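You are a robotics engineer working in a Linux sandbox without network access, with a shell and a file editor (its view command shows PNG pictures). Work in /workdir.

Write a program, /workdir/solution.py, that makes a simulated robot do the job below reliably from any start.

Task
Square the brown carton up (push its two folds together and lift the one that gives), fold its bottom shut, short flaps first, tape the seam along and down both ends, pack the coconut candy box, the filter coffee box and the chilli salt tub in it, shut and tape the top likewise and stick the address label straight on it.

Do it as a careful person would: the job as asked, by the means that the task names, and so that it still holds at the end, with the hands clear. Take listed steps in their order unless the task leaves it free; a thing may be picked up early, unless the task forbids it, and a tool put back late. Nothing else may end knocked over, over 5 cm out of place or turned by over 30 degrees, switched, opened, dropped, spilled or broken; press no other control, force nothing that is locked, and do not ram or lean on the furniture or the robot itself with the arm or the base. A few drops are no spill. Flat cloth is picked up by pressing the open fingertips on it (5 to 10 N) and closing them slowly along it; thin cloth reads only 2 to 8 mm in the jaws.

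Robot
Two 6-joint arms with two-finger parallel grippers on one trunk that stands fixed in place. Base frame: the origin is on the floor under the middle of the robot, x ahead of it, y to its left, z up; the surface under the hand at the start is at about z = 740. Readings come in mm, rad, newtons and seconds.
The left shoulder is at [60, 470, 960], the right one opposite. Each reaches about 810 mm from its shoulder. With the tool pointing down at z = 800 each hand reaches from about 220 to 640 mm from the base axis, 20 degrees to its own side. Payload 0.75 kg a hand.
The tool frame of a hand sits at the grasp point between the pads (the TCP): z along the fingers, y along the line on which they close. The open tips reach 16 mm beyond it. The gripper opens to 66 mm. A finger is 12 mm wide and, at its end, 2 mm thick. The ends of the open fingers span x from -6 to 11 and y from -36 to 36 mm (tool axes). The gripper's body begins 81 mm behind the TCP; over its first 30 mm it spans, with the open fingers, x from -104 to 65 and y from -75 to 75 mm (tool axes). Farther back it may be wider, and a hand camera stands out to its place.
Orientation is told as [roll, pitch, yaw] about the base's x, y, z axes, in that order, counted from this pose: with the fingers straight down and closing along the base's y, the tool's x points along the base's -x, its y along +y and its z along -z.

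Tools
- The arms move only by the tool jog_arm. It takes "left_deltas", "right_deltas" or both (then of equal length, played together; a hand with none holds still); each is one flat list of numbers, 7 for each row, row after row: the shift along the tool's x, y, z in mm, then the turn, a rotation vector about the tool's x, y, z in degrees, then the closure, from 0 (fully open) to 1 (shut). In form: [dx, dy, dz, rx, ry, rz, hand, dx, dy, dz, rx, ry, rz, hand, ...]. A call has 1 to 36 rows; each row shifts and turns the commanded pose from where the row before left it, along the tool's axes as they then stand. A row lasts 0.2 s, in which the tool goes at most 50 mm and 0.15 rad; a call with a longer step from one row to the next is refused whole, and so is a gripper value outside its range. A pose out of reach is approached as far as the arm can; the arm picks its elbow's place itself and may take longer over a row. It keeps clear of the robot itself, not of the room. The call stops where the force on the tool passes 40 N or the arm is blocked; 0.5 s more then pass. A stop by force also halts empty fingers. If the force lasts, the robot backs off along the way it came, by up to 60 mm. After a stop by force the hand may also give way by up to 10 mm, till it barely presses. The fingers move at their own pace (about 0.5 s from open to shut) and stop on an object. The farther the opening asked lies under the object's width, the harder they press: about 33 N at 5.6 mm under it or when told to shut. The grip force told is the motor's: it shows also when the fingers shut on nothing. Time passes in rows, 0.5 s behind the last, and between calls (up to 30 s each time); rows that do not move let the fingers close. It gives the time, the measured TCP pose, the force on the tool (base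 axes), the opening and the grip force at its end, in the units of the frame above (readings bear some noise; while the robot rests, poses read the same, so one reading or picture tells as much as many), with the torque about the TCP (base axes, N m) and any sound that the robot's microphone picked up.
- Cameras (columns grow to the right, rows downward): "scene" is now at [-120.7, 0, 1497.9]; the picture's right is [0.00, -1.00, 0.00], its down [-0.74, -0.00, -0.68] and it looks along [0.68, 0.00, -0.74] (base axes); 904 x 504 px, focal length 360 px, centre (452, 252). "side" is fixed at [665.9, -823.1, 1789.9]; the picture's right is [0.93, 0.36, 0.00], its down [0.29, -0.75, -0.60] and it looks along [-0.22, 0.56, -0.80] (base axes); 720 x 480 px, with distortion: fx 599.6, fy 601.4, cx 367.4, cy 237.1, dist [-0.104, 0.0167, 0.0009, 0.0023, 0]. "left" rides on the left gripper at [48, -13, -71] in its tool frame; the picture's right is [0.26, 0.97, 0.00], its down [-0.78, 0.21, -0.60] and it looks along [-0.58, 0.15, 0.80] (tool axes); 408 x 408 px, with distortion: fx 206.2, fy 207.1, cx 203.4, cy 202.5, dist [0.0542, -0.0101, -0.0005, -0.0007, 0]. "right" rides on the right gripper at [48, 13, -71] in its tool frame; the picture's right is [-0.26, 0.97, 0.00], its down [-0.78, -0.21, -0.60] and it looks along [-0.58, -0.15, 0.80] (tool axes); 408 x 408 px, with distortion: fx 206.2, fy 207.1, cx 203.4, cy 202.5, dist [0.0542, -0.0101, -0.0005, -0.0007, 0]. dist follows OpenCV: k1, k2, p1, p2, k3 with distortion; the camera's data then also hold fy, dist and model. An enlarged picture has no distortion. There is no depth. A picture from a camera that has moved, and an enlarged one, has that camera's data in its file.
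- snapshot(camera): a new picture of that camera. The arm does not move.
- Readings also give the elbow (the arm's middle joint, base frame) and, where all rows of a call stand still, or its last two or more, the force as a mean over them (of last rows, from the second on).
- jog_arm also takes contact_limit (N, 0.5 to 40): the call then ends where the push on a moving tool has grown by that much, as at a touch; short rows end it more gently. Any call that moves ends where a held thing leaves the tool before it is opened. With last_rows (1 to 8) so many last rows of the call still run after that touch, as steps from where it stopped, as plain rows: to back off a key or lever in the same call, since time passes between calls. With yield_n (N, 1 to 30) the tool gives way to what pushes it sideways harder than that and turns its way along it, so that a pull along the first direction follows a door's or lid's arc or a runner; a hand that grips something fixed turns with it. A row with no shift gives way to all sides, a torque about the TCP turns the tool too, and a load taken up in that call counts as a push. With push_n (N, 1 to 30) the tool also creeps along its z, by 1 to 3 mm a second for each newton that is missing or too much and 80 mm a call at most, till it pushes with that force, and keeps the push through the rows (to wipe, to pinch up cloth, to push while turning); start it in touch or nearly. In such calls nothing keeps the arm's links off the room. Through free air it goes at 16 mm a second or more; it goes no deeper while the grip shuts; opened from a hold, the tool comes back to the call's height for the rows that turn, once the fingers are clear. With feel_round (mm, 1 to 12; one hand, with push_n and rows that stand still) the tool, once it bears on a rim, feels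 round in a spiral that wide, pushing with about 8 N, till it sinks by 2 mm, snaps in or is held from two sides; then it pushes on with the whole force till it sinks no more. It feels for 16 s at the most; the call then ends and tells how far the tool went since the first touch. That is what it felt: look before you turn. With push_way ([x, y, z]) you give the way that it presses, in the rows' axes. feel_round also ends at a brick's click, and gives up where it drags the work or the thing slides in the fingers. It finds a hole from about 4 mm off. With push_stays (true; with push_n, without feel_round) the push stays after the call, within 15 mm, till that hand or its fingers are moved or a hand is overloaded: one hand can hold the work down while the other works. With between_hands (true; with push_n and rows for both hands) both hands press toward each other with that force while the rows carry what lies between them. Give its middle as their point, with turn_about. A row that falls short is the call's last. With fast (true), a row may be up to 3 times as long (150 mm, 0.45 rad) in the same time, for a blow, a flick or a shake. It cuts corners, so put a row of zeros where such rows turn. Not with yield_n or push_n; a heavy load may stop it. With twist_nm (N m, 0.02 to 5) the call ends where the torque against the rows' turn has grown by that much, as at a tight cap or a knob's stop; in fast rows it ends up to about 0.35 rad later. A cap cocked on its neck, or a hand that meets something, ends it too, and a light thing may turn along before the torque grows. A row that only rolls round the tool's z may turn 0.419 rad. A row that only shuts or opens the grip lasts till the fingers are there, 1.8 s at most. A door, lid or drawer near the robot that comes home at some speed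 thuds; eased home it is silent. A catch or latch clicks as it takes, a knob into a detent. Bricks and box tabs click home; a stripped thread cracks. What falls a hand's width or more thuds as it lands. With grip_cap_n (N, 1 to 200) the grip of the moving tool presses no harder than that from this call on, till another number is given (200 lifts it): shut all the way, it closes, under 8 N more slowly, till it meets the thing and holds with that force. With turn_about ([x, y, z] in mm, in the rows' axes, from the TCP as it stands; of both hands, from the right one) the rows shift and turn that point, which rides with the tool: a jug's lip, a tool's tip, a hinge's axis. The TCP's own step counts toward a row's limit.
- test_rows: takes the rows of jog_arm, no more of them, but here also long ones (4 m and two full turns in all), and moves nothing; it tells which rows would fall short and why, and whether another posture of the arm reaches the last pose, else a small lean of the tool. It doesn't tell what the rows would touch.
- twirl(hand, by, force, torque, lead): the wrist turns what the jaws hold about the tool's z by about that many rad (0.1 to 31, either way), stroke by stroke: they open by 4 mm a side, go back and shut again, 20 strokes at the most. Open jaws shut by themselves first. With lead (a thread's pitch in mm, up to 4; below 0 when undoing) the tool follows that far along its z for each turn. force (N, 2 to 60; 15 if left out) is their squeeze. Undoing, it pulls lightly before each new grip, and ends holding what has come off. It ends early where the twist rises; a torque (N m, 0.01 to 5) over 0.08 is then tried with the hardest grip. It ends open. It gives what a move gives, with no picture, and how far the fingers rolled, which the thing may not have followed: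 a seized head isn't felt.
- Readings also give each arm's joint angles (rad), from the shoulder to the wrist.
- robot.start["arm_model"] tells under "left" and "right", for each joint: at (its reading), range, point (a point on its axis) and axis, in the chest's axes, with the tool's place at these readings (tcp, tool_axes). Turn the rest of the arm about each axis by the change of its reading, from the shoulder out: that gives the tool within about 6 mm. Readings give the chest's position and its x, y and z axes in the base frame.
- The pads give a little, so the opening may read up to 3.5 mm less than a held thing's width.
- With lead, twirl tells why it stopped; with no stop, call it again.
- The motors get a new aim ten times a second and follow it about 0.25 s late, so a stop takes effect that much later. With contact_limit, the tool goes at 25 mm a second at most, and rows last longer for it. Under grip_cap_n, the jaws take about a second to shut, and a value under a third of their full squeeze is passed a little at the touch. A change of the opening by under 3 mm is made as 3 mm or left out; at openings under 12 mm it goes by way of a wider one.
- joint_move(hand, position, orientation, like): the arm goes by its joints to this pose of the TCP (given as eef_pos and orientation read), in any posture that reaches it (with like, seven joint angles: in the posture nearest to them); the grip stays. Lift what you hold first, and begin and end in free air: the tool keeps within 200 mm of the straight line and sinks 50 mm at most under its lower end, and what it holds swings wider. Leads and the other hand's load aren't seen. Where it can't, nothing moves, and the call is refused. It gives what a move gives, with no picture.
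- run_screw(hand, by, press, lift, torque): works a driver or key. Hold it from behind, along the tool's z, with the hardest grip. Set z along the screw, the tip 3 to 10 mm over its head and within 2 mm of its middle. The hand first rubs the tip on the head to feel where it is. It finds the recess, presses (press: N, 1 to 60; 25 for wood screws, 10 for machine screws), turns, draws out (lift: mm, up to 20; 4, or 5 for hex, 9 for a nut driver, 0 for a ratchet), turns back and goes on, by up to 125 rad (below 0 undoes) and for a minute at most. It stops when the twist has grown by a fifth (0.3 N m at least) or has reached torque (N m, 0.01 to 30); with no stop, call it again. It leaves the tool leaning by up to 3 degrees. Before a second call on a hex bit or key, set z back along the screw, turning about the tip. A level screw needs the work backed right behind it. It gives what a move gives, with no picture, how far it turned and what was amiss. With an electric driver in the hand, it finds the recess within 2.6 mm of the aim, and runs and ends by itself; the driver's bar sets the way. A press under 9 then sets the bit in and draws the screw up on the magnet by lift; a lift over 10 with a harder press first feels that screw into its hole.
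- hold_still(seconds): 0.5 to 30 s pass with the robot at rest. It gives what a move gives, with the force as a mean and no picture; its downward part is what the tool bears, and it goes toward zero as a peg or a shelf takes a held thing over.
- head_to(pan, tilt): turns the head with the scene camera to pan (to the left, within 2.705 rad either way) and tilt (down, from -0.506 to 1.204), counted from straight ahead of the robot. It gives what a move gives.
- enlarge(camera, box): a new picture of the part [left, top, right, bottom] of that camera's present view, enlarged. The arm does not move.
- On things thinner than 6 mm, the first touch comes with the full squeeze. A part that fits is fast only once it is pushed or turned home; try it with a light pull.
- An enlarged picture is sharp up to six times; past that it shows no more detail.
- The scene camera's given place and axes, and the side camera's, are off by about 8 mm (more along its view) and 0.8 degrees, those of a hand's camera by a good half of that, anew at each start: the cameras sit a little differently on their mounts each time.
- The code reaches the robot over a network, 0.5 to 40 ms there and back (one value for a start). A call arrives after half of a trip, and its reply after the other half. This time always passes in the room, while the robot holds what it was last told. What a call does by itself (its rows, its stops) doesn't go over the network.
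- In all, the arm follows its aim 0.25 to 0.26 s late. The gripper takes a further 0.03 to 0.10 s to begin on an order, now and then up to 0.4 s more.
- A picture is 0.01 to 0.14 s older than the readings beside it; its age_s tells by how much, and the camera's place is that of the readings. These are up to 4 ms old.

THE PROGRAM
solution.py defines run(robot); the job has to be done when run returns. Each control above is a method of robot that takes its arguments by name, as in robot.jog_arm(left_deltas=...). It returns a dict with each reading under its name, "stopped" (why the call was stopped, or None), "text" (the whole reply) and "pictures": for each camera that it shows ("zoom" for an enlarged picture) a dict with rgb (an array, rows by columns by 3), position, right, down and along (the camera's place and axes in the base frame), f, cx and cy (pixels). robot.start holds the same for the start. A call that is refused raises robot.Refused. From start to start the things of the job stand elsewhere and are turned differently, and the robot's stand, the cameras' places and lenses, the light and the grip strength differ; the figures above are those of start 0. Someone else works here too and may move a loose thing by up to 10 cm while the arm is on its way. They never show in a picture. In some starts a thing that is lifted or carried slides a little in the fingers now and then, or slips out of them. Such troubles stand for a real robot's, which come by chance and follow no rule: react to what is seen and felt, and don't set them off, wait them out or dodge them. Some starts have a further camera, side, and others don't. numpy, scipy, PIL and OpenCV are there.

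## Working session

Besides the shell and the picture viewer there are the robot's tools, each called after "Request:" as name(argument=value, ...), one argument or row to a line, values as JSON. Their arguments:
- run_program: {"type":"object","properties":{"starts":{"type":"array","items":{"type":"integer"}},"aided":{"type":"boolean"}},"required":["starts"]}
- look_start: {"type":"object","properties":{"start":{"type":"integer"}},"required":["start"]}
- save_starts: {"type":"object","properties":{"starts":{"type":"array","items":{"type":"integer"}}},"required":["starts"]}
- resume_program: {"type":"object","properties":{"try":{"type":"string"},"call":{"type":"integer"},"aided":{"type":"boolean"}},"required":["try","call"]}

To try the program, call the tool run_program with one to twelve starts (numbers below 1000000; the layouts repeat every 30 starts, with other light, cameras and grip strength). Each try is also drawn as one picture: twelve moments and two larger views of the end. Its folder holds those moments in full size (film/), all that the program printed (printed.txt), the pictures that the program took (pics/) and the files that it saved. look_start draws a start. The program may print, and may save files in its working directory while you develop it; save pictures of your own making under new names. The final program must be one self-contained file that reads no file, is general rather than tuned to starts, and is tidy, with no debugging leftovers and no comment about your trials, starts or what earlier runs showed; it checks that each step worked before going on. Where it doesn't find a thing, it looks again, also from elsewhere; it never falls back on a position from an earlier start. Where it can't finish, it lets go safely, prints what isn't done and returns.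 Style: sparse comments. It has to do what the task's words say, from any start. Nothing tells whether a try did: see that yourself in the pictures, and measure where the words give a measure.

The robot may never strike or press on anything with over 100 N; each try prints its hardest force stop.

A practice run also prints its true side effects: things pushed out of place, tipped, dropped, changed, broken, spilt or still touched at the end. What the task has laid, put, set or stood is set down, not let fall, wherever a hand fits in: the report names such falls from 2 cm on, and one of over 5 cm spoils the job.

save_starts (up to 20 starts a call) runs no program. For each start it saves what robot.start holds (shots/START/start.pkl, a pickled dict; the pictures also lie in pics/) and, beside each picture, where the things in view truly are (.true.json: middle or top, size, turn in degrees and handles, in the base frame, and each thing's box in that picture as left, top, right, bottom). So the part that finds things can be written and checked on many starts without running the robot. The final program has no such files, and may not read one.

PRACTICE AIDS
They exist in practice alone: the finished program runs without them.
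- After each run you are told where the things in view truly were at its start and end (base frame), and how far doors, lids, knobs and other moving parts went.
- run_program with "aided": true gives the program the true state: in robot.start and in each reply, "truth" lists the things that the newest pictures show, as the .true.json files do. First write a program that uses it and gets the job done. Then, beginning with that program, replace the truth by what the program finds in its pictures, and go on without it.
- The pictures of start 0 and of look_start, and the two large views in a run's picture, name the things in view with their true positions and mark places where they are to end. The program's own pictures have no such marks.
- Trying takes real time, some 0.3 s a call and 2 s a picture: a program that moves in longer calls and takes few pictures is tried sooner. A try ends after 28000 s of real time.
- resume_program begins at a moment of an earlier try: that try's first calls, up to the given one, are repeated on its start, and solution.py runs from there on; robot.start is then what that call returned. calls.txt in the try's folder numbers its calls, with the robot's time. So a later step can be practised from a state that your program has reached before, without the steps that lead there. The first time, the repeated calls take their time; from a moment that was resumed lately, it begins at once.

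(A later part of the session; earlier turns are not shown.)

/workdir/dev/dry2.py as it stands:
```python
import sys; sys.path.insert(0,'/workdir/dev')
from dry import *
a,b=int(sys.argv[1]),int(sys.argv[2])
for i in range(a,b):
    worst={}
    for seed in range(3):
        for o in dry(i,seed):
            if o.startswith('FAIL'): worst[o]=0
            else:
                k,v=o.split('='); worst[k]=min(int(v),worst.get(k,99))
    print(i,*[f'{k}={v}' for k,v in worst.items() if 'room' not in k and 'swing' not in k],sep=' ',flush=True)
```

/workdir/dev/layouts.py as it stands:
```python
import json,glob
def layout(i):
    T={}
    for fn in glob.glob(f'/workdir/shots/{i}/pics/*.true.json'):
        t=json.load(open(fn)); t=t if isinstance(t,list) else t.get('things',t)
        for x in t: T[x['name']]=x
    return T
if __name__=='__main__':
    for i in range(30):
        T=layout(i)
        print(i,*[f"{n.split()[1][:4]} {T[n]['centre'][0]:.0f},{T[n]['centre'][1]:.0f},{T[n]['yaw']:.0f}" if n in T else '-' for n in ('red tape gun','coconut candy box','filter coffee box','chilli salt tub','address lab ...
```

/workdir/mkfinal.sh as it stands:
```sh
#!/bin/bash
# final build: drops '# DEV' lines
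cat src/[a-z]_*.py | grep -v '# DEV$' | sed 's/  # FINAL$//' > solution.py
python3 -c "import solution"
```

```bash
cd /workdir; cat src/h_pack.py; cat runs/102_start12/printed.txt; sed -n '465,490p' runs/102_start12/calls.txt | cut -c1-200
```

```text
# ---------------------------------------------------------------- packing

BITE, PACKING_DIP, FLOOR = 16, 65, -SHORT_HINGE

# The right end stays empty, for the short flap there is bent far in.
Slot = namedtuple('Slot', 'x y azimuth roll offset')
SLOTS = {CANDY.name: Slot(27, 48, 0, 14, 14), TUB.name: Slot(-49, -10, 180, 0, 0), COFFEE.name: Slot(32, -10, 0, 0, 0)}


def footprint(good, pose):
    return pose.place(cuboid(np.linspace(-.5, .5, 7) * good.length, np.linspace(-.5, .5, 3) * good.width, (0,)))


class Grasp(namedtuple('Grasp', 'good turn dip offset')):
    """How the fingers take a good across its width."""

    def on(self, pose, up=0, gap=OPEN):
        P = pose.at(*Rz(self.turn) @ vec(self.offset, 0, self.good.height / 2 - BITE))
        return Way(P + Z * up, pose.R @ aimed(self.turn, self.dip), gap)


def grasps(job, good, pose, dips, offset=0):
    """The grasps that have room, the roomiest first."""
    options = [Grasp(good, turn, dip, offset) for dip in dips for turn in range(0, 360, 30 if good.axis == 'z' else 180)]
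    rooms = {g: min(clearance(hand_points(g.on(pose, up)), obstacles(job, good)) for up in (0, 30, 60)) for g in options}
    return sorted((g for g in options if rooms[g] > 1), key=lambda g: -min(rooms[g], 8))


def into_carton(job, grasp, pose):
    box, (x, y, azimuth, roll, _) = job.box, SLOTS[grasp.good.name]
    R = box.R @ Rx(roll) @ aimed(azimuth, PACKING_DIP)
    low = FLOOR + grasp.good.height - BITE + 2 + roll / 3
    stops = (x / 2, y / 3, 185), (x * .7, y / 2, 100), (x * .9, y / 2, 30), (x, y, low + 20), (x, y, low)
    lifted = grasp.on(pose, 90, 0)
    beside = box.at(10, 205, 185) if pose.P[1] > box.P[1] + 205 else vec(*pose.P[:2], box.P[2] + 185)
    return [lifted, Way(beside, lifted.towards(Way(ZERO, R), 2)[0].R, 0)] + [Way(box.at(*stop), R, 0) for stop in stops]


def looking_in(job, good):
    azimuth = SLOTS[good.name].azimuth
    return Way(job.box.at(15 * cos(azimuth), 0, 180), aimed(azimuth - 10, 103), OPEN)


def packing_grasp(job, good, pose):
    for grasp in grasps(job, good, pose, (PACKING_DIP,), SLOTS[good.name].offset):
        ways = [grasp.on(pose, 90), grasp.on(pose), *into_carton(job, grasp, pose), looking_in(job, good)]
        if job.right.best_posture(ways)[0] > .08:
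            return grasp


def plan_handover(job, good):
    """A grasp for the left hand and a free place where the right hand can take the good."""
    pose, blocks = job.goods[good], obstacles(job, good)
    options = [g for g in grasps(job, good, pose, (85, 70, 55, 45))
               if job.left.best_posture([g.on(pose, 90), g.on(pose)])[0] > .08]
    places = [(x, y, yaw) for x in range(300, 521, 25) for y in range(-20, 171, 25) for yaw in (0, 30, 60) if x > job.edge + 50]
    for x, y, yaw in sorted(places, key=lambda p: math.hypot(p[0] - job.work[0], p[1] - 50) + abs(p[2] - 30)):
        there = Pose(vec(x, y, pose.P[2]), Rz(yaw))
        if not options or clearance(footprint(good, there), blocks) < 22 or not packing_grasp(job, good, there):
            continue
        for grasp in options:
            for turn in (0, -60) if good.axis == 'z' else (0, 180):
                place = Pose(there.P, there.R @ Rz(turn - grasp.turn))
                ways = [grasp.on(pose, 90), grasp.on(pose), grasp.on(pose, 90), grasp.on(place, 90), grasp.on(place)]
                if clearance(hand_points(ways[-1]), blocks) > 5 and job.left.best_posture(ways)[0] > .08:
                    return grasp, place


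def in_place(arm, good, pose, leeway):
    seen, quality = fit_good(arm.look(), good, [(*pose.P[:2], pose.yaw)], TABLE, ['table'])
    print('close', arm.side, good.colour, (seen.P - pose.P).round(1)[:2], round(wrap(seen.yaw - pose.yaw), 1), round(quality, 2), truth_good(arm, good, pose))  # DEV
    return quality > .5 and norm(seen.P - pose.P) < leeway and abs(wrap(seen.yaw - pose.yaw)) < .6 * leeway


def has_in_fingers(arm, good):
    return min(abs(arm.gap + 1.5 - size) for size in (good.width, good.height)) < 4


def pick(job, arm, grasp, entry, onward):
    """Take the good, if the hand's camera still finds it in its place."""
    good, pose = grasp.good, job.goods[grasp.good]
    arm.enter([entry.opened(OPEN), grasp.on(pose, 90), grasp.on(pose)] + onward)
    arm.go(grasp.on(pose, 90), grasp.on(pose, 42), step=20)
    if not in_place(arm, good, pose, 23):
        raise Failed(f'the {good.name} has been moved')
    arm.go(grasp.on(pose, 26), grasp.on(pose, 8), step=8)
    if arm.now.P[2] - arm.goal.P[2] < 5:
        arm.go(grasp.on(pose), step=8)
        arm.grip(0, grip_cap_n=10)
    print('gripped', grasp[1:], lags(job))  # DEV
    if not has_in_fingers(arm, good) or not in_place(arm, good, pose, 38):
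        arm.grip(OPEN)
        raise Failed(f'the {good.name} is not well in the fingers')


@contextmanager
def carrying(arm, good, ways):
    """Let go of the good afterwards; if it got no farther than half way, take it back to its place first."""
    start = arm.goal
    arm.load = TIP, Z * 1.2
    arm.mind(good.name)
    try:
        yield
    except Failed:
        if arm.held and arm.now.P[2] > ways[-1].P[2] + 25:
            arm.go(Way(vec(*arm.now.P[:2], ways[1].P[2])), ways[1], ways[0], start, step=15)
        raise
    finally:
        print('carried', lags(arm), truth_good(arm, good, Pose(ways[-1].P, np.eye(3))), truth_box(arm)[:30])  # DEV
        arm.load = ZERO, ZERO
        arm.grip(min(OPEN, max(arm.gap, good.width) + 12))


def put_in(job, grasp, pose):
    right, good = job.right, grasp.good
    ways = into_carton(job, grasp, pose)
    pick(job, right, grasp, ways[1], ways + [looking_in(job, good)])
    job.carried = good
    with carrying(right, good, ways):
        right.go(*ways[:3], step=22)
        see_box(job, STRAIGHT)
        ways = into_carton(job, grasp, pose)
        if right.room(right.plan, ways[2:]) < 0:
            raise Failed('the carton has been moved out of reach')
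        right.go(*ways[2:-2], step=22)
        right.go(*ways[-2:], step=12)
        if has_in_fingers(right, good):
            job.packed, job.carried = job.packed + [good], None
    right.go(*[way.opened(right.goal.gap) for way in ways[-2:1:-1]], step=20)
    if job.carried:
        look_inside(job, good)


def hand_over(job, grasp, place):
    left, good = job.left, grasp.good
    ways = [grasp.on(job.goods[good], 90, 0)] + [grasp.on(place, up, 0) for up in (90, 15, -1)]
    pick(job, left, grasp, ways[0], ways)
    job.goods[good] = place
    with carrying(left, good, ways):
        left.go(*ways[:-2], step=22)
        left.go(*ways[-2:], step=12)
    left.shift(Z * 90, step=20)


def drag(job, good):
    """Slide a good that is hemmed in to where it has more room, under the fingertips."""
    left, pose, blocks = job.left, job.goods[good], obstacles(job, good)

    def worth(shift):
        rooms = [clearance(footprint(good, pose) + shift * u, blocks) for u in (.25, .5, .75, 1)]
        end = pose.P + shift
        free = min(rooms) > 0 and end[0] > job.edge + 50
        return free, min(rooms[-1], 70) - norm(end[:2] - (job.work[0], 170)) / 5

    shift = max((Rz(a) @ X * length for a in range(0, 360, 20) for length in (45, 90)), key=worth)
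    top = Way(pose.at(0, 0, good.height / 2), aimed(heading(pose.P - SHOULDER['left']), 62), 16)
    path = [top.moved(Z * 15), top.pushing(-Z * 5), top.moved(shift).pushing(unit(shift) * 2 - Z * 5), top.moved(shift + Z * 20)]
    left.enter([top.moved(Z * 90)] + path)
    left.go(*path, step=10)


def look_inside(job, good):
    """Count the good as packed if the carton shows more of its colour from above than the others account for."""
    right, box, view = job.right, job.box, looking_in(job, good)
    if right.parked:
        right.enter([view.moved(Z * 20), view])
    right.go(view)
    sight = right.look()
    Image.fromarray(sight.rgb).save(f'in{job.rig.n}.png')  # DEV

    def colour(g):
        return 'green' if g.colour == 'green' else 'warm'

    def top(g):
        return g.length * g.width * (math.pi / 4 if g.axis == 'z' else 1)

    inside = sight.draw([box.place(cuboid((-80, 80), (-110, 110), (FLOOR, FLOOR + 55)))]) > 0
    shown = sum(area for area, _ in sight.blobs(sight.colour(colour(good)) & inside, box.P[2] + FLOOR + 40, 300))
    print('inside', good.colour, round(shown), [round(top(g)) for g in job.packed + [good]], truth_good(job, good, box))  # DEV
    if shown > sum(top(g) for g in job.packed if colour(g) == colour(good)) + .4 * top(good):
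        job.packed.append(good)
    job.carried = None


def pack_next(job):
    """Pack the first good that can be got at, or bring it nearer to that."""
    for good, pose in job.goods.items():
        if grasp := packing_grasp(job, good, pose):
            return put_in(job, grasp, pose)
        if plan := plan_handover(job, good):
            return hand_over(job, *plan)
    drag(job, next(iter(job.goods)))


def pack(job):
    if job.carried:
        see_box(job, STRAIGHT)
        look_inside(job, job.carried)
    for _ in range(12):
        job.rig.withdraw()
        if len(job.packed) == len(GOODS):
            return
        centred(job, STRAIGHT)
        see_label(job)
        see_goods(job)
        pack_next(job)
    raise Failed('the goods did not get into the carton')
Trouble packing the goods: a pose is out of reach.
Trouble taping the top: the tape does not cover the seam and both ends.
The carton is packed, taped and labelled.
465 572.0 s jog_arm
466 572.1 s enlarge
467 572.1 s snapshot
468 578.1 s jog_arm
469 578.2 s enlarge
470 578.4 s snapshot
471 580.9 s jog_arm
472 582.5 s jog_arm
473 582.5 s snapshot
474 582.5 s snapshot
475 584.3 s jog_arm
476 587.3 s jog_arm
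477 589.2 s jog_arm
478 589.3 s snapshot
479 589.3 s enlarge
480 589.7 s enlarge
481 590.7 s jog_arm
482 592.2 s joint_move
483 593.3 s hold_still
484 593.3 s enlarge
485 593.6 s snapshot
486 597.1 s joint_move
487 598.9 s joint_move
488 599.6 s jog_arm
489 601.2 s joint_move
490 602.7 s joint_move
```

```bash
cd /workdir; (python3 dev/dry2.py 0 15 > /tmp/d1.txt 2>&1 &  python3 dev/dry2.py 15 30 > /tmp/d2.txt 2>&1; wait); tail -20 /tmp/d1.txt | cut -c1-200; tail -20 /tmp/d2.txt | cut -c1-200; ./mkfinal.sh; awk 'length>130' solution.py; grep -n "DEV\|FINAL\|truth\|trace(" solution.py; python3 -m pyflakes solution.py 2>&1 | head; wc -l solution.py
```

```text
Traceback (most recent call last):
  File "/workdir/dev/dry2.py", line 7, in <module>
    for o in dry(i,seed):
             ~~~^^^^^^^^
  File "/workdir/dev/dry.py", line 103, in dry
    try: step(job)
         ~~~~^^^^^
  File "<string>", line 1757, in tape
  File "<string>", line 1690, in tack
  File "<string>", line 1664, in stroke
TypeError: <lambda>() got an unexpected keyword argument 'widest'
Traceback (most recent call last):
  File "/workdir/dev/dry2.py", line 7, in <module>
    for o in dry(i,seed):
             ~~~^^^^^^^^
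  File "/workdir/dev/dry.py", line 103, in dry
    try: step(job)
         ~~~~^^^^^
  File "<string>", line 1757, in tape
  File "<string>", line 1690, in tack
  File "<string>", line 1664, in stroke
TypeError: <lambda>() got an unexpected keyword argument 'widest'
python3.13: No module named pyflakes
2133 solution.py
```

```bash
cd /workdir; grep -n settle dev/dry.py; sed -i 's/\(settle *= *lambda [^:]*\):/\1, **k:/' dev/dry.py; grep -n settle dev/dry.py; (python3 dev/dry2.py 0 15 > /tmp/d1.txt 2>&1 &  python3 dev/dry2.py 15 30 > /tmp/d2.txt 2>&1; wait); tail -20 /tmp/d1.txt | cut -c1-200; tail -20 /tmp/d2.txt | cut -c1-200; ./mkfinal.sh; grep -c DEV solution.py
```

```text
50:Rig.settle=lambda *a: 0
50:Rig.settle=lambda *a, **k: 0
0 5turn_over.turn_over.r-things=0 1square_up.square.l-things=1
1 1square_up.crack.r-things=-6 5turn_over.turn_over.r-things=2
2 1square_up.crack.l-things=3 1square_up.square.l-things=3 3shut.crease/jump.r-jumpbox=6
3 1square_up.square.l-things=0 7shut.crease/jump.r-jumpbox=7
4 6pack.pick.l-things=0
5 1square_up.square.l-things=3
6
7 3shut.crease/jump.r-jumpbox=6
8
9
10
11 FAIL 3shut ['shut', 'fold_short_flaps'] the left arm has no way through [[439.0, -40.0, 983.0], [435.0, -89.0,=0 4tape.run_tape/jump.l-jumpbox=-6
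12 5turn_over.turn_over.r-things=0 1square_up.crack.r-things=2
13 1square_up.crack.r-things=-1 5turn_over.turn_over.r-things=0
14 5turn_over.turn_over.r-things=0
15 1square_up.square.l-things=3
16 3shut.crease/jump.r-jumpbox=5 6pack.pick.l-things=2
17
18 3shut.crease/jump.r-jumpbox=5
19 1square_up.square.l-things=1 5turn_over.turn_over.r-things=0 1square_up.crack.r-things=-4
20
21
22
23 3shut.crease/jump.r-jumpbox=5
24 1square_up.withdraw.r-things=-3 1square_up.crack.r-things=-12 1square_up.square.r-things=1 3shut.crease/jump.r-jumpbox=5
25 1square_up.square.l-things=-2 6pack.pick.l-things=3
26 1square_up.square.l-things=2 1square_up.crack.l-things=1
27 1square_up.square.l-things=3 2stand.stand.l-things=1 7shut.crease/jump.r-jumpbox=7 3shut.crease/jump.r-jumpbox=4
28 3shut.crease/jump.r-jumpbox=7 7shut.crease/jump.r-jumpbox=8
29
0
```

```bash
cd /workdir; grep -c "DEV\|truth" solution.py; cp solution.py keep/sol_103.py; rm -rf keep/src_103; cp -r src keep/src_103
```

```text
0
```

Request:
run_program(
  starts=[182,183,184,185,186,187,188,189,190,191,192,193],
)

```text
start 182: the program ran to its end; ended at 856 s after 547 calls; force stops 0; side effects: none; picture: runs/103_start182/film.png
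truly, at the start (base frame, mm): brown carton middle [408.0, -171.0, 742.0], turned -75.0 degrees; coconut candy box middle [336.0, 39.0, 757.0], turned 159.0 degrees; brown carton inside top [365.0, -182.0, 823.0], turned -75.0 degrees; filter coffee box middle [335.0, 148.0, 760.0], turned -160.0 degrees; chilli salt tub middle [367.0, 297.0, 763.0], turned 79.0 degrees; address label middle [566.0, 101.0, 815.0], turned -111.0 degrees; brown carton left bottom flap middle [316.0, -164.0, 748.0], turned to 0.0 degrees (shut 90.0, open 0.0); brown carton front bottom flap middle [320.0, -194.0, 742.0], turned to 0.0 degrees (shut 90.0, open 0.0); brown carton left wall middle [401.0, -142.0, 748.0], turned to 2.0 degrees (shut 90.0, open 0.0); brown carton back bottom flap middle [361.0, -349.0, 751.0], turned to 0.0 degrees (shut 90.0, open 0.0); brown carton left top flap middle [485.0, -119.0, 748.0], turned to 0.0 degrees (shut 90.0, open 0.0); brown carton back wall middle [449.0, -325.0, 751.0], turned to 178.0 degrees (shut 90.0, open 0.0); brown carton front top flap middle [497.0, -147.0, 742.0], turned to 0.0 degrees (shut 90.0, open 0.0); brown carton right bottom flap middle [372.0, -377.0, 745.0], turned to -0.0 degrees (shut 90.0, open 0.0); brown carton right wall middle [457.0, -355.0, 745.0], turned to 2.0 degrees (shut 90.0, open 0.0); label feeder middle [590.0, 91.0, 777.0], turned -111.0 degrees
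truly, at the end (base frame, mm): brown carton middle [456.0, -211.0, 792.0], turned -91.0 degrees; coconut candy box middle [388.0, -157.0, 764.0], turned 177.0 degrees; brown carton inside top [374.0, -210.0, 748.0], turned -91.0 degrees; filter coffee box middle [405.0, -219.0, 765.0], turned 179.0 degrees; chilli salt tub middle [322.0, -211.0, 766.0], turned -60.0 degrees; address label middle [335.0, -207.0, 845.0], turned 180.0 degrees; brown carton right top flap middle [374.0, -279.0, 839.0], turned to 90.1 degrees (shut 90.0, open 0.0); brown carton front top flap middle [415.0, -211.0, 843.0], turned to 90.2 degrees (shut 90.0, open 0.0); brown carton back top flap middle [333.0, -206.0, 843.0], turned to 90.3 degrees (shut 90.0, open 0.0); brown carton right wall middle [372.0, -320.0, 792.0], turned to 91.2 degrees (shut 90.0, open 0.0)
truly, parts that move: brown carton left bottom flap turns from 90 (shut) to 0 (open) degrees: 0 at the start, 0 to 107.5 on the way, 89.7 at the end; brown carton front bottom flap turns from 90 (shut) to 0 (open) degrees: 0 at the start, -0.1 to 90.3 on the way, 90 at the end; brown carton left wall turns from 90 (shut) to 0 (open) degrees: 2 at the start, 2 to 135 on the way, 91.2 at the end; brown carton back bottom flap turns from 90 (shut) to 0 (open) degrees: 0 at the start, -0.1 to 90.5 on the way, 90 at the end; brown carton left top flap turns from 90 (shut) to 0 (open) degrees: 0 at the start, 0 to 106.6 on the way, 90 at the end; brown carton back wall turns from 90 (shut) to 0 (open) degrees: 178 at the start, 45 to 178 on the way, 88.8 at the end; brown carton front top flap turns from 90 (shut) to 0 (open) degrees: 0 at the start, -0.9 to 90.3 on the way, 90.2 at the end; brown carton right bottom flap turns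 from 90 (shut) to 0 (open) degrees: -0 at the start, -0 to 154 on the way, 89.7 at the end
The carton is packed, taped and labelled.

start 183: the program ran to its end; ended at 880 s after 576 calls; force stops 0; side effects: none; picture: runs/103_start183/film.png
truly, at the start (base frame, mm): brown carton middle [445.0, -114.0, 742.0], turned -63.0 degrees; coconut candy box middle [481.0, 100.0, 757.0], turned 166.0 degrees; brown carton inside top [405.0, -134.0, 823.0], turned -63.0 degrees; filter coffee box middle [428.0, 319.0, 760.0], turned -73.0 degrees; chilli salt tub middle [354.0, 140.0, 763.0], turned -51.0 degrees; address label middle [552.0, 235.0, 815.0], turned -103.0 degrees; brown carton left bottom flap middle [354.0, -126.0, 748.0], turned to 0.0 degrees (shut 90.0, open 0.0); brown carton front bottom flap middle [364.0, -155.0, 742.0], turned to 0.0 degrees (shut 90.0, open 0.0); brown carton left wall middle [432.0, -87.0, 748.0], turned to 2.0 degrees (shut 90.0, open 0.0); brown carton left top flap middle [510.0, -48.0, 748.0], turned to 0.0 degrees (shut 90.0, open 0.0); brown carton back bottom flap middle [436.0, -298.0, 751.0], turned to 0.0 degrees (shut 90.0, open 0.0); brown carton front top flap middle [527.0, -73.0, 742.0], turned to 0.0 degrees (shut 90.0, open 0.0); brown carton back wall middle [517.0, -257.0, 751.0], turned to 178.0 degrees (shut 90.0, open 0.0); brown carton right bottom flap middle [453.0, -323.0, 745.0], turned to -0.0 degrees (shut 90.0, open 0.0); label feeder middle [577.0, 229.0, 777.0], turned -103.0 degrees; brown carton right wall middle [531.0, -284.0, 745.0], turned to 2.0 degrees (shut 90.0, open 0.0)
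truly, at the end (base frame, mm): brown carton middle [437.0, -219.0, 792.0], turned -93.0 degrees; coconut candy box middle [374.0, -158.0, 764.0], turned 177.0 degrees; brown carton inside top [355.0, -214.0, 748.0], turned -93.0 degrees; filter coffee box middle [386.0, -224.0, 765.0], turned -5.0 degrees; chilli salt tub middle [302.0, -217.0, 768.0], turned 154.0 degrees; address label middle [316.0, -211.0, 845.0], turned 177.0 degrees; brown carton right top flap middle [352.0, -284.0, 839.0], turned to 90.8 degrees (shut 90.0, open 0.0); brown carton front top flap middle [396.0, -216.0, 843.0], turned to 90.2 degrees (shut 90.0, open 0.0); brown carton back top flap middle [314.0, -209.0, 843.0], turned to 90.3 degrees (shut 90.0, open 0.0); brown carton right wall middle [349.0, -325.0, 792.0], turned to 90.8 degrees (shut 90.0, open 0.0); brown carton left top flap middle [359.0, -142.0, 839.0], turned to 90.0 degrees (shut 90.0, open 0.0)
truly, parts that move: brown carton left bottom flap turns from 90 (shut) to 0 (open) degrees: 0 at the start, 0 to 105.8 on the way, 89.7 at the end; brown carton front bottom flap turns from 90 (shut) to 0 (open) degrees: 0 at the start, 0 to 90.3 on the way, 90 at the end; brown carton left wall turns from 90 (shut) to 0 (open) degrees: 2 at the start, 2 to 135 on the way, 90.8 at the end; brown carton left top flap turns from 90 (shut) to 0 (open) degrees: 0 at the start, 0 to 105.4 on the way, 90 at the end; brown carton back bottom flap turns from 90 (shut) to 0 (open) degrees: 0 at the start, 0 to 90.6 on the way, 90 at the end; brown carton front top flap turns from 90 (shut) to 0 (open) degrees: 0 at the start, -2.1 to 90.4 on the way, 90.2 at the end; brown carton back wall turns from 90 (shut) to 0 (open) degrees: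 178 at the start, 45 to 178 on the way, 89.2 at the end; brown carton right bottom flap turns from 90 (shut) to 0 (open) degrees: -0 at the start, -0 to 153.1 on the way, 89.7 at the end
The carton is packed, taped and labelled.

start 184: the program ran to its end; ended at 860 s after 562 calls; force stops 0; side effects: none; picture: runs/103_start184/film.png
truly, at the start (base frame, mm): brown carton middle [392.0, -100.0, 742.0], turned -73.0 degrees; coconut candy box middle [481.0, 194.0, 757.0], turned 91.0 degrees; brown carton inside top [349.0, -113.0, 823.0], turned -73.0 degrees; filter coffee box middle [352.0, 166.0, 760.0], turned -31.0 degrees; chilli salt tub middle [423.0, 313.0, 763.0], turned -132.0 degrees; address label middle [592.0, 202.0, 815.0], turned -71.0 degrees; brown carton left bottom flap middle [299.0, -97.0, 748.0], turned to 0.0 degrees (shut 90.0, open 0.0); brown carton front bottom flap middle [305.0, -127.0, 742.0], turned to 0.0 degrees (shut 90.0, open 0.0); brown carton left wall middle [383.0, -71.0, 748.0], turned to 2.0 degrees (shut 90.0, open 0.0); brown carton back bottom flap middle [351.0, -280.0, 751.0], turned to 0.0 degrees (shut 90.0, open 0.0); brown carton left top flap middle [467.0, -46.0, 748.0], turned to 0.0 degrees (shut 90.0, open 0.0); brown carton back wall middle [439.0, -253.0, 751.0], turned to 178.0 degrees (shut 90.0, open 0.0); brown carton front top flap middle [479.0, -73.0, 742.0], turned to 0.0 degrees (shut 90.0, open 0.0); brown carton back top flap middle [526.0, -226.0, 751.0], turned to 0.0 degrees (shut 90.0, open 0.0); label feeder middle [617.0, 211.0, 777.0], turned -71.0 degrees
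truly, at the end (base frame, mm): brown carton middle [453.0, -217.0, 792.0], turned -90.0 degrees; coconut candy box middle [386.0, -159.0, 764.0], turned 1.0 degrees; brown carton inside top [371.0, -217.0, 748.0], turned -90.0 degrees; filter coffee box middle [403.0, -225.0, 765.0], turned 0.0 degrees; chilli salt tub middle [318.0, -220.0, 767.0], turned 47.0 degrees; address label middle [334.0, -216.0, 845.0], turned -179.0 degrees; brown carton right top flap middle [371.0, -287.0, 839.0], turned to 90.6 degrees (shut 90.0, open 0.0); brown carton front top flap middle [412.0, -217.0, 843.0], turned to 90.3 degrees (shut 90.0, open 0.0); brown carton back top flap middle [330.0, -215.0, 843.0], turned to 90.3 degrees (shut 90.0, open 0.0); brown carton right wall middle [371.0, -328.0, 792.0], turned to 90.8 degrees (shut 90.0, open 0.0); brown carton left top flap middle [370.0, -145.0, 839.0], turned to 90.0 degrees (shut 90.0, open 0.0)
truly, parts that move: brown carton left bottom flap turns from 90 (shut) to 0 (open) degrees: 0 at the start, 0 to 109.1 on the way, 89.7 at the end; brown carton front bottom flap turns from 90 (shut) to 0 (open) degrees: 0 at the start, -0.7 to 90.3 on the way, 90 at the end; brown carton left wall turns from 90 (shut) to 0 (open) degrees: 2 at the start, 2 to 135 on the way, 90.8 at the end; brown carton back bottom flap turns from 90 (shut) to 0 (open) degrees: 0 at the start, -0.5 to 90.8 on the way, 90 at the end; brown carton left top flap turns from 90 (shut) to 0 (open) degrees: 0 at the start, 0 to 106.9 on the way, 90 at the end; brown carton back wall turns from 90 (shut) to 0 (open) degrees: 178 at the start, 45 to 178 on the way, 89.2 at the end; brown carton front top flap turns from 90 (shut) to 0 (open) degrees: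 0 at the start, -1.1 to 90.4 on the way, 90.3 at the end; brown carton back top flap turns from 90 (shut) to 0 (open) degrees: 0 at the start, -0.7 to 90.3 on the way, 90.3 at the end
The carton is packed, taped and labelled.

start 185: the program ran to its end; ended at 848 s after 547 calls; force stops 0; side effects: none; picture: runs/103_start185/film.png
truly, at the start (base frame, mm): brown carton middle [465.0, -88.0, 742.0], turned -93.0 degrees; coconut candy box middle [389.0, 104.0, 757.0], turned 87.0 degrees; brown carton inside top [421.0, -85.0, 823.0], turned -93.0 degrees; filter coffee box middle [293.0, 67.0, 760.0], turned 53.0 degrees; chilli salt tub middle [404.0, 270.0, 763.0], turned -19.0 degrees; address label middle [520.0, 193.0, 815.0], turned -67.0 degrees; brown carton front bottom flap middle [374.0, -82.0, 742.0], turned to 0.0 degrees (shut 90.0, open 0.0); brown carton left bottom flap middle [380.0, -53.0, 748.0], turned to 0.0 degrees (shut 90.0, open 0.0); brown carton back bottom flap middle [365.0, -242.0, 751.0], turned to 0.0 degrees (shut 90.0, open 0.0); brown carton left wall middle [467.0, -57.0, 748.0], turned to 2.0 degrees (shut 90.0, open 0.0); brown carton back wall middle [457.0, -247.0, 751.0], turned to 178.0 degrees (shut 90.0, open 0.0); label feeder middle [544.0, 204.0, 777.0], turned -67.0 degrees; brown carton left top flap middle [554.0, -62.0, 748.0], turned to 0.0 degrees (shut 90.0, open 0.0); brown carton front top flap middle [557.0, -93.0, 742.0], turned to 0.0 degrees (shut 90.0, open 0.0); brown carton back top flap middle [548.0, -252.0, 751.0], turned to 0.0 degrees (shut 90.0, open 0.0); leaflet middle [703.0, -113.0, 873.0], turned -92.0 degrees
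truly, at the end (base frame, mm): brown carton middle [447.0, -218.0, 792.0], turned -93.0 degrees; coconut candy box middle [387.0, -164.0, 764.0], turned -4.0 degrees; brown carton inside top [366.0, -214.0, 748.0], turned -93.0 degrees; filter coffee box middle [400.0, -224.0, 765.0], turned -3.0 degrees; chilli salt tub middle [318.0, -219.0, 768.0], turned -172.0 degrees; address label middle [330.0, -212.0, 845.0], turned 178.0 degrees; brown carton right top flap middle [362.0, -285.0, 838.0], turned to 91.0 degrees (shut 90.0, open 0.0); brown carton front top flap middle [407.0, -216.0, 843.0], turned to 90.2 degrees (shut 90.0, open 0.0); brown carton back top flap middle [324.0, -212.0, 843.0], turned to 90.3 degrees (shut 90.0, open 0.0); brown carton right wall middle [360.0, -326.0, 792.0], turned to 89.9 degrees (shut 90.0, open 0.0); brown carton left top flap middle [369.0, -143.0, 839.0], turned to 90.0 degrees (shut 90.0, open 0.0)
truly, parts that move: brown carton front bottom flap turns from 90 (shut) to 0 (open) degrees: 0 at the start, 0 to 90.3 on the way, 90 at the end; brown carton left bottom flap turns from 90 (shut) to 0 (open) degrees: 0 at the start, 0 to 105.7 on the way, 89.7 at the end; brown carton back bottom flap turns from 90 (shut) to 0 (open) degrees: 0 at the start, 0 to 90.5 on the way, 90 at the end; brown carton left wall turns from 90 (shut) to 0 (open) degrees: 2 at the start, 2 to 135 on the way, 89.9 at the end; brown carton back wall turns from 90 (shut) to 0 (open) degrees: 178 at the start, 45 to 178 on the way, 90.1 at the end; brown carton left top flap turns from 90 (shut) to 0 (open) degrees: 0 at the start, 0 to 105.8 on the way, 90 at the end; brown carton front top flap turns from 90 (shut) to 0 (open) degrees: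 0 at the start, -0.5 to 90.4 on the way, 90.2 at the end; brown carton back top flap turns from 90 (shut) to 0 (open) degrees: 0 at the start, -0.6 to 90.4 on the way, 90.3 at the end
The carton is packed, taped and labelled.

start 186: the program ran to its end; ended at 886 s after 585 calls; force stops 0; side effects: none; picture: runs/103_start186/film.png
truly, at the start (base frame, mm): brown carton middle [414.0, -124.0, 742.0], turned -86.0 degrees; coconut candy box middle [400.0, 140.0, 757.0], turned -155.0 degrees; brown carton inside top [369.0, -127.0, 823.0], turned -86.0 degrees; filter coffee box middle [381.0, 258.0, 760.0], turned -21.0 degrees; chilli salt tub middle [461.0, 395.0, 763.0], turned -92.0 degrees; address label middle [582.0, 250.0, 815.0], turned -78.0 degrees; brown carton left bottom flap middle [324.0, -100.0, 748.0], turned to 0.0 degrees (shut 90.0, open 0.0); brown carton left wall middle [412.0, -94.0, 748.0], turned to 2.0 degrees (shut 90.0, open 0.0); brown carton front bottom flap middle [323.0, -131.0, 742.0], turned to 0.0 degrees (shut 90.0, open 0.0); brown carton left top flap middle [499.0, -87.0, 748.0], turned to 0.0 degrees (shut 90.0, open 0.0); brown carton front top flap middle [505.0, -117.0, 742.0], turned to 0.0 degrees (shut 90.0, open 0.0); brown carton back bottom flap middle [335.0, -290.0, 751.0], turned to 0.0 degrees (shut 90.0, open 0.0); brown carton back wall middle [426.0, -283.0, 751.0], turned to 178.0 degrees (shut 90.0, open 0.0); brown carton right bottom flap middle [341.0, -320.0, 745.0], turned to -0.0 degrees (shut 90.0, open 0.0); brown carton right wall middle [429.0, -313.0, 745.0], turned to 2.0 degrees (shut 90.0, open 0.0); label feeder middle [607.0, 256.0, 777.0], turned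 -78.0 degrees
truly, at the end (base frame, mm): brown carton middle [437.0, -199.0, 792.0], turned -96.0 degrees; coconut candy box middle [379.0, -138.0, 764.0], turned 177.0 degrees; brown carton inside top [356.0, -190.0, 748.0], turned -96.0 degrees; filter coffee box middle [389.0, -204.0, 765.0], turned -5.0 degrees; chilli salt tub middle [307.0, -193.0, 768.0], turned 111.0 degrees; address label middle [321.0, -189.0, 845.0], turned 175.0 degrees; brown carton right top flap middle [348.0, -261.0, 838.0], turned to 91.3 degrees (shut 90.0, open 0.0); brown carton front top flap middle [397.0, -194.0, 843.0], turned to 90.2 degrees (shut 90.0, open 0.0); brown carton right wall middle [344.0, -302.0, 792.0], turned to 89.6 degrees (shut 90.0, open 0.0); brown carton back top flap middle [315.0, -186.0, 843.0], turned to 90.3 degrees (shut 90.0, open 0.0)
truly, parts that move: brown carton left bottom flap turns from 90 (shut) to 0 (open) degrees: 0 at the start, 0 to 108.5 on the way, 89.7 at the end; brown carton left wall turns from 90 (shut) to 0 (open) degrees: 2 at the start, 2 to 135 on the way, 89.6 at the end; brown carton front bottom flap turns from 90 (shut) to 0 (open) degrees: 0 at the start, 0 to 90.3 on the way, 90 at the end; brown carton left top flap turns from 90 (shut) to 0 (open) degrees: 0 at the start, 0 to 107.1 on the way, 90 at the end; brown carton front top flap turns from 90 (shut) to 0 (open) degrees: 0 at the start, -0.6 to 90.8 on the way, 90.2 at the end; brown carton back bottom flap turns from 90 (shut) to 0 (open) degrees: 0 at the start, 0 to 90.5 on the way, 90 at the end; brown carton back wall turns from 90 (shut) to 0 (open) degrees: 178 at the start, 45 to 178 on the way, 90.4 at the end; brown carton right bottom flap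 turns from 90 (shut) to 0 (open) degrees: -0 at the start, -0 to 158.1 on the way, 89.7 at the end
Trouble packing the goods: the coconut candy box has slipped out of the fingers.
The carton is packed, taped and labelled.

start 187: the program ran to its end; ended at 847 s after 544 calls; force stops 0; side effects: none; picture: runs/103_start187/film.png
truly, at the start (base frame, mm): brown carton middle [347.0, -118.0, 742.0], turned -95.0 degrees; coconut candy box middle [360.0, 51.0, 757.0], turned -9.0 degrees; brown carton inside top [303.0, -114.0, 823.0], turned -95.0 degrees; filter coffee box middle [319.0, 148.0, 760.0], turned -3.0 degrees; chilli salt tub middle [326.0, 280.0, 763.0], turned 38.0 degrees; address label middle [495.0, 152.0, 815.0], turned -95.0 degrees; label feeder middle [521.0, 150.0, 777.0], turned -95.0 degrees; brown carton left wall middle [350.0, -88.0, 748.0], turned to 2.0 degrees (shut 90.0, open 0.0); brown carton left bottom flap middle [263.0, -80.0, 748.0], turned to 0.0 degrees (shut 90.0, open 0.0); brown carton front bottom flap middle [256.0, -110.0, 742.0], turned to 0.0 degrees (shut 90.0, open 0.0); brown carton left top flap middle [437.0, -95.0, 748.0], turned to 0.0 degrees (shut 90.0, open 0.0); brown carton front top flap middle [438.0, -126.0, 742.0], turned to 0.0 degrees (shut 90.0, open 0.0); brown carton back wall middle [333.0, -277.0, 751.0], turned to 178.0 degrees (shut 90.0, open 0.0); brown carton back bottom flap middle [242.0, -269.0, 751.0], turned to 0.0 degrees (shut 90.0, open 0.0); brown carton back top flap middle [424.0, -285.0, 751.0], turned to 0.0 degrees (shut 90.0, open 0.0); leaflet middle [680.0, -169.0, 873.0], turned -88.0 degrees
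truly, at the end (base frame, mm): brown carton middle [449.0, -215.0, 792.0], turned -90.0 degrees; coconut candy box middle [385.0, -162.0, 764.0], turned 0.0 degrees; brown carton inside top [368.0, -215.0, 748.0], turned -90.0 degrees; filter coffee box middle [402.0, -222.0, 765.0], turned -1.0 degrees; chilli salt tub middle [317.0, -216.0, 766.0], turned -115.0 degrees; address label middle [330.0, -213.0, 845.0], turned -180.0 degrees; brown carton right top flap middle [368.0, -285.0, 839.0], turned to 90.5 degrees (shut 90.0, open 0.0); brown carton front top flap middle [409.0, -215.0, 843.0], turned to 90.3 degrees (shut 90.0, open 0.0); brown carton back top flap middle [326.0, -213.0, 843.0], turned to 90.3 degrees (shut 90.0, open 0.0); brown carton right wall middle [367.0, -326.0, 792.0], turned to 90.6 degrees (shut 90.0, open 0.0); brown carton left top flap middle [367.0, -143.0, 839.0], turned to 90.0 degrees (shut 90.0, open 0.0)
truly, parts that move: brown carton left wall turns from 90 (shut) to 0 (open) degrees: 2 at the start, 2 to 135 on the way, 90.6 at the end; brown carton left bottom flap turns from 90 (shut) to 0 (open) degrees: 0 at the start, 0 to 106.4 on the way, 89.7 at the end; brown carton front bottom flap turns from 90 (shut) to 0 (open) degrees: 0 at the start, 0 to 90.3 on the way, 90 at the end; brown carton left top flap turns from 90 (shut) to 0 (open) degrees: 0 at the start, 0 to 106.1 on the way, 90 at the end; brown carton front top flap turns from 90 (shut) to 0 (open) degrees: 0 at the start, -0.3 to 90.4 on the way, 90.3 at the end; brown carton back wall turns from 90 (shut) to 0 (open) degrees: 178 at the start, 45 to 178 on the way, 89.4 at the end; brown carton back bottom flap turns from 90 (shut) to 0 (open) degrees: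 0 at the start, 0 to 90.7 on the way, 90 at the end; brown carton back top flap turns from 90 (shut) to 0 (open) degrees: 0 at the start, -1 to 90.3 on the way, 90.3 at the end
The carton is packed, taped and labelled.

start 188: the program ran to its end; ended at 1014 s after 663 calls; force stops 0; side effects: none; picture: runs/103_start188/film.png
truly, at the start (base frame, mm): brown carton middle [450.0, -70.0, 742.0], turned -90.0 degrees; coconut candy box middle [340.0, 183.0, 757.0], turned -98.0 degrees; brown carton inside top [405.0, -70.0, 823.0], turned -90.0 degrees; filter coffee box middle [407.0, 370.0, 760.0], turned 150.0 degrees; chilli salt tub middle [477.0, 95.0, 763.0], turned -31.0 degrees; address label middle [555.0, 210.0, 815.0], turned -90.0 degrees; brown carton left bottom flap middle [363.0, -40.0, 748.0], turned to 0.0 degrees (shut 90.0, open 0.0); brown carton front bottom flap middle [359.0, -70.0, 742.0], turned to 0.0 degrees (shut 90.0, open 0.0); brown carton left wall middle [450.0, -40.0, 748.0], turned to 2.0 degrees (shut 90.0, open 0.0); brown carton back bottom flap middle [359.0, -230.0, 751.0], turned to 0.0 degrees (shut 90.0, open 0.0); brown carton back wall middle [450.0, -230.0, 751.0], turned to 178.0 degrees (shut 90.0, open 0.0); brown carton left top flap middle [537.0, -40.0, 748.0], turned to 0.0 degrees (shut 90.0, open 0.0); brown carton right bottom flap middle [363.0, -260.0, 745.0], turned to -0.0 degrees (shut 90.0, open 0.0); brown carton front top flap middle [541.0, -70.0, 742.0], turned to 0.0 degrees (shut 90.0, open 0.0); brown carton right wall middle [450.0, -260.0, 745.0], turned to 2.0 degrees (shut 90.0, open 0.0); brown carton back top flap middle [541.0, -230.0, 751.0], turned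 to 0.0 degrees (shut 90.0, open 0.0)
truly, at the end (base frame, mm): brown carton middle [444.0, -217.0, 792.0], turned -88.0 degrees; coconut candy box middle [376.0, -166.0, 764.0], turned -177.0 degrees; brown carton inside top [362.0, -219.0, 748.0], turned -88.0 degrees; filter coffee box middle [397.0, -225.0, 765.0], turned -179.0 degrees; chilli salt tub middle [310.0, -226.0, 768.0], turned 153.0 degrees; address label middle [324.0, -219.0, 845.0], turned -178.0 degrees; brown carton right top flap middle [366.0, -288.0, 838.0], turned to 91.6 degrees (shut 90.0, open 0.0); brown carton front top flap middle [403.0, -218.0, 843.0], turned to 90.1 degrees (shut 90.0, open 0.0); brown carton back top flap middle [321.0, -216.0, 843.0], turned to 90.3 degrees (shut 90.0, open 0.0); brown carton right wall middle [365.0, -329.0, 792.0], turned to 91.6 degrees (shut 90.0, open 0.0); brown carton left top flap middle [359.0, -146.0, 839.0], turned to 90.0 degrees (shut 90.0, open 0.0)
truly, parts that move: brown carton left bottom flap turns from 90 (shut) to 0 (open) degrees: 0 at the start, 0 to 108.5 on the way, 89.7 at the end; brown carton front bottom flap turns from 90 (shut) to 0 (open) degrees: 0 at the start, -0.3 to 90.3 on the way, 90 at the end; brown carton left wall turns from 90 (shut) to 0 (open) degrees: 2 at the start, 2 to 135 on the way, 91.6 at the end; brown carton back bottom flap turns from 90 (shut) to 0 (open) degrees: 0 at the start, -0.3 to 90.6 on the way, 90 at the end; brown carton back wall turns from 90 (shut) to 0 (open) degrees: 178 at the start, 45 to 178 on the way, 88.4 at the end; brown carton left top flap turns from 90 (shut) to 0 (open) degrees: 0 at the start, 0 to 106.2 on the way, 90 at the end; brown carton right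 bottom flap turns from 90 (shut) to 0 (open) degrees: -0 at the start, -0 to 160 on the way, 89.7 at the end; brown carton front top flap turns from 90 (shut) to 0 (open) degrees: 0 at the start, -3 to 90.4 on the way, 90.1 at the end
Trouble packing the goods: the filter coffee box is not well in the fingers.
Trouble taping the top: the tape does not cover the seam and both ends.
The carton is packed, taped and labelled.

start 189: the program ran to its end; ended at 855 s after 569 calls; force stops 0; side effects: none; picture: runs/103_start189/film.png
truly, at the start (base frame, mm): brown carton middle [423.0, -154.0, 742.0], turned -73.0 degrees; coconut candy box middle [386.0, 131.0, 757.0], turned -12.0 degrees; brown carton inside top [380.0, -167.0, 823.0], turned -73.0 degrees; filter coffee box middle [393.0, 253.0, 760.0], turned -83.0 degrees; chilli salt tub middle [314.0, 228.0, 763.0], turned -176.0 degrees; address label middle [526.0, 140.0, 815.0], turned -73.0 degrees; brown carton left bottom flap middle [331.0, -151.0, 748.0], turned to 0.0 degrees (shut 90.0, open 0.0); brown carton left wall middle [414.0, -126.0, 748.0], turned to 2.0 degrees (shut 90.0, open 0.0); brown carton front bottom flap middle [336.0, -181.0, 742.0], turned to 0.0 degrees (shut 90.0, open 0.0); brown carton left top flap middle [498.0, -100.0, 748.0], turned to 0.0 degrees (shut 90.0, open 0.0); brown carton front top flap middle [511.0, -128.0, 742.0], turned to 0.0 degrees (shut 90.0, open 0.0); brown carton back wall middle [470.0, -307.0, 751.0], turned to 178.0 degrees (shut 90.0, open 0.0); brown carton back bottom flap middle [382.0, -334.0, 751.0], turned to 0.0 degrees (shut 90.0, open 0.0); brown carton right bottom flap middle [395.0, -362.0, 745.0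], turned to -0.0 degrees (shut 90.0, open 0.0); brown carton back top flap middle [557.0, -281.0, 751.0], turned to 0.0 degrees (shut 90.0, open 0.0); brown carton right top flap middle [562.0, -311.0, 745.0], turned to -0.0 degrees (shut 90.0, open 0.0)
truly, at the end (base frame, mm): brown carton middle [444.0, -215.0, 792.0], turned -91.0 degrees; coconut candy box middle [379.0, -160.0, 764.0], turned -1.0 degrees; brown carton inside top [362.0, -214.0, 748.0], turned -91.0 degrees; filter coffee box middle [396.0, -224.0, 766.0], turned 1.0 degrees; chilli salt tub middle [309.0, -220.0, 768.0], turned 9.0 degrees; address label middle [324.0, -211.0, 845.0], turned 180.0 degrees; brown carton right top flap middle [362.0, -283.0, 839.0], turned to 90.0 degrees (shut 90.0, open 0.0); brown carton front top flap middle [403.0, -214.0, 843.0], turned to 90.1 degrees (shut 90.0, open 0.0); brown carton back top flap middle [321.0, -209.0, 843.0], turned to 90.3 degrees (shut 90.0, open 0.0); brown carton right wall middle [361.0, -324.0, 792.0], turned to 91.3 degrees (shut 90.0, open 0.0); brown carton left top flap middle [362.0, -141.0, 839.0], turned to 90.0 degrees (shut 90.0, open 0.0); red tape gun middle [449.0, -502.0, 769.0], turned 15.0 degrees
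truly, parts that move: brown carton left bottom flap turns from 90 (shut) to 0 (open) degrees: 0 at the start, 0 to 106.4 on the way, 89.7 at the end; brown carton left wall turns from 90 (shut) to 0 (open) degrees: 2 at the start, 2 to 135 on the way, 91.3 at the end; brown carton front bottom flap turns from 90 (shut) to 0 (open) degrees: 0 at the start, 0 to 90.3 on the way, 90 at the end; brown carton left top flap turns from 90 (shut) to 0 (open) degrees: 0 at the start, 0 to 105.9 on the way, 90 at the end; brown carton front top flap turns from 90 (shut) to 0 (open) degrees: 0 at the start, -0.7 to 90.3 on the way, 90.1 at the end; brown carton back wall turns from 90 (shut) to 0 (open) degrees: 178 at the start, 45 to 178 on the way, 88.7 at the end; brown carton back bottom flap turns from 90 (shut) to 0 (open) degrees: 0 at the start, 0 to 90.8 on the way, 90 at the end; brown carton right bottom flap turns from 90 (shut) to 0 (open) degrees: -0 at the start, -0 to 158.9 on the way, 89.7 at the end
The carton is packed, taped and labelled.

start 190: the program ran to its end; ended at 554 s after 337 calls; force stops 2, the hardest at 66 N; side effects: none; picture: runs/103_start190/film.png
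truly, at the start (base frame, mm): brown carton middle [450.0, -70.0, 742.0], turned -90.0 degrees; coconut candy box middle [433.0, 153.0, 757.0], turned 78.0 degrees; brown carton inside top [405.0, -70.0, 823.0], turned -90.0 degrees; filter coffee box middle [309.0, 340.0, 760.0], turned -100.0 degrees; chilli salt tub middle [482.0, 348.0, 763.0], turned 55.0 degrees; address label middle [555.0, 210.0, 815.0], turned -90.0 degrees; label feeder middle [581.0, 210.0, 777.0], turned -90.0 degrees; brown carton front bottom flap middle [359.0, -70.0, 742.0], turned to 0.0 degrees (shut 90.0, open 0.0); brown carton left bottom flap middle [363.0, -40.0, 748.0], turned to 0.0 degrees (shut 90.0, open 0.0); brown carton back bottom flap middle [359.0, -230.0, 751.0], turned to 0.0 degrees (shut 90.0, open 0.0); brown carton left wall middle [450.0, -40.0, 748.0], turned to 2.0 degrees (shut 90.0, open 0.0); brown carton right bottom flap middle [363.0, -260.0, 745.0], turned to -0.0 degrees (shut 90.0, open 0.0); brown carton back wall middle [450.0, -230.0, 751.0], turned to 178.0 degrees (shut 90.0, open 0.0); brown carton right wall middle [450.0, -260.0, 745.0], turned to 2.0 degrees (shut 90.0, open 0.0); brown carton left top flap middle [537.0, -40.0, 748.0], turned to 0.0 degrees (shut 90.0, open 0.0); brown carton front top flap middle [541.0, -70.0, 742.0], turned to 0.0 degrees (shut 90.0, open 0.0)
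truly, at the end (base frame, mm): brown carton middle [290.0, -166.0, 871.0], turned -110.0 degrees; coconut candy box middle [433.0, 153.0, 757.0], turned 78.0 degrees; brown carton inside top [367.0, -194.0, 916.0], turned -110.0 degrees; filter coffee box middle [309.0, 340.0, 760.0], turned -100.0 degrees; chilli salt tub middle [482.0, 348.0, 763.0], turned 55.0 degrees; address label middle [555.0, 210.0, 815.0], turned -90.0 degrees; brown carton right bottom flap middle [342.0, -259.0, 916.0], turned to 92.7 degrees (shut 90.0, open 0.0); brown carton right wall middle [329.0, -298.0, 871.0], turned to 91.2 degrees (shut 90.0, open 0.0); brown carton back bottom flap middle [407.0, -205.0, 922.0], turned to 90.3 degrees (shut 90.0, open 0.0); brown carton front bottom flap middle [328.0, -180.0, 922.0], turned to 90.3 degrees (shut 90.0, open 0.0); brown carton back wall middle [445.0, -219.0, 871.0], turned to 88.8 degrees (shut 90.0, open 0.0); brown carton right top flap middle [329.0, -297.0, 784.0], turned to 1.2 degrees (shut 90.0, open 0.0); brown carton left bottom flap middle [392.0, -126.0, 918.0], turned to 90.0 degrees (shut 90.0, open 0.0); red tape gun middle [471.0, -278.0, 769.0], turned -110.0 degrees
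truly, parts that move: brown carton front bottom flap turns from 90 (shut) to 0 (open) degrees: 0 at the start, 0 to 90.3 on the way, 90.3 at the end; brown carton left bottom flap turns from 90 (shut) to 0 (open) degrees: 0 at the start, 0 to 106.1 on the way, 90 at the end; brown carton back bottom flap turns from 90 (shut) to 0 (open) degrees: 0 at the start, 0 to 90.6 on the way, 90.3 at the end; brown carton left wall turns from 90 (shut) to 0 (open) degrees: 2 at the start, 2 to 135 on the way, 91.2 at the end; brown carton right bottom flap turns from 90 (shut) to 0 (open) degrees: -0 at the start, -0 to 155.5 on the way, 92.7 at the end; brown carton back wall turns from 90 (shut) to 0 (open) degrees: 178 at the start, 45 to 178 on the way, 88.8 at the end; brown carton right wall turns from 90 (shut) to 0 (open) degrees: 2 at the start, 2 to 135 on the way, 91.2 at the end; brown carton left top flap turns from 90 (shut) to 0 (open) degrees: 0 at the start, 0 to 0 on the way, -0 at the end
Trouble taping the bottom: the tape gun has slipped out of the fingers.
Trouble taping the bottom: a pose is out of reach.
Trouble taping the bottom: the right arm was stopped: stopped (right hand): the force on the tool passed its limit at 48 N (the readings are from after the stop); the commanded pose is now the measured one.
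Trouble taping the bottom: a pose is out of reach.
Trouble taping the bottom: a pose is out of reach.
Trouble taping the bottom: stopped in row 4 (right hand): the force on the tool passed its limit at 66 N (the readings are from after the stop); the commanded pose is now the measured one.
Trouble taping the bottom: a pose is out of reach.
Trouble taping the bottom: a pose is out of reach.
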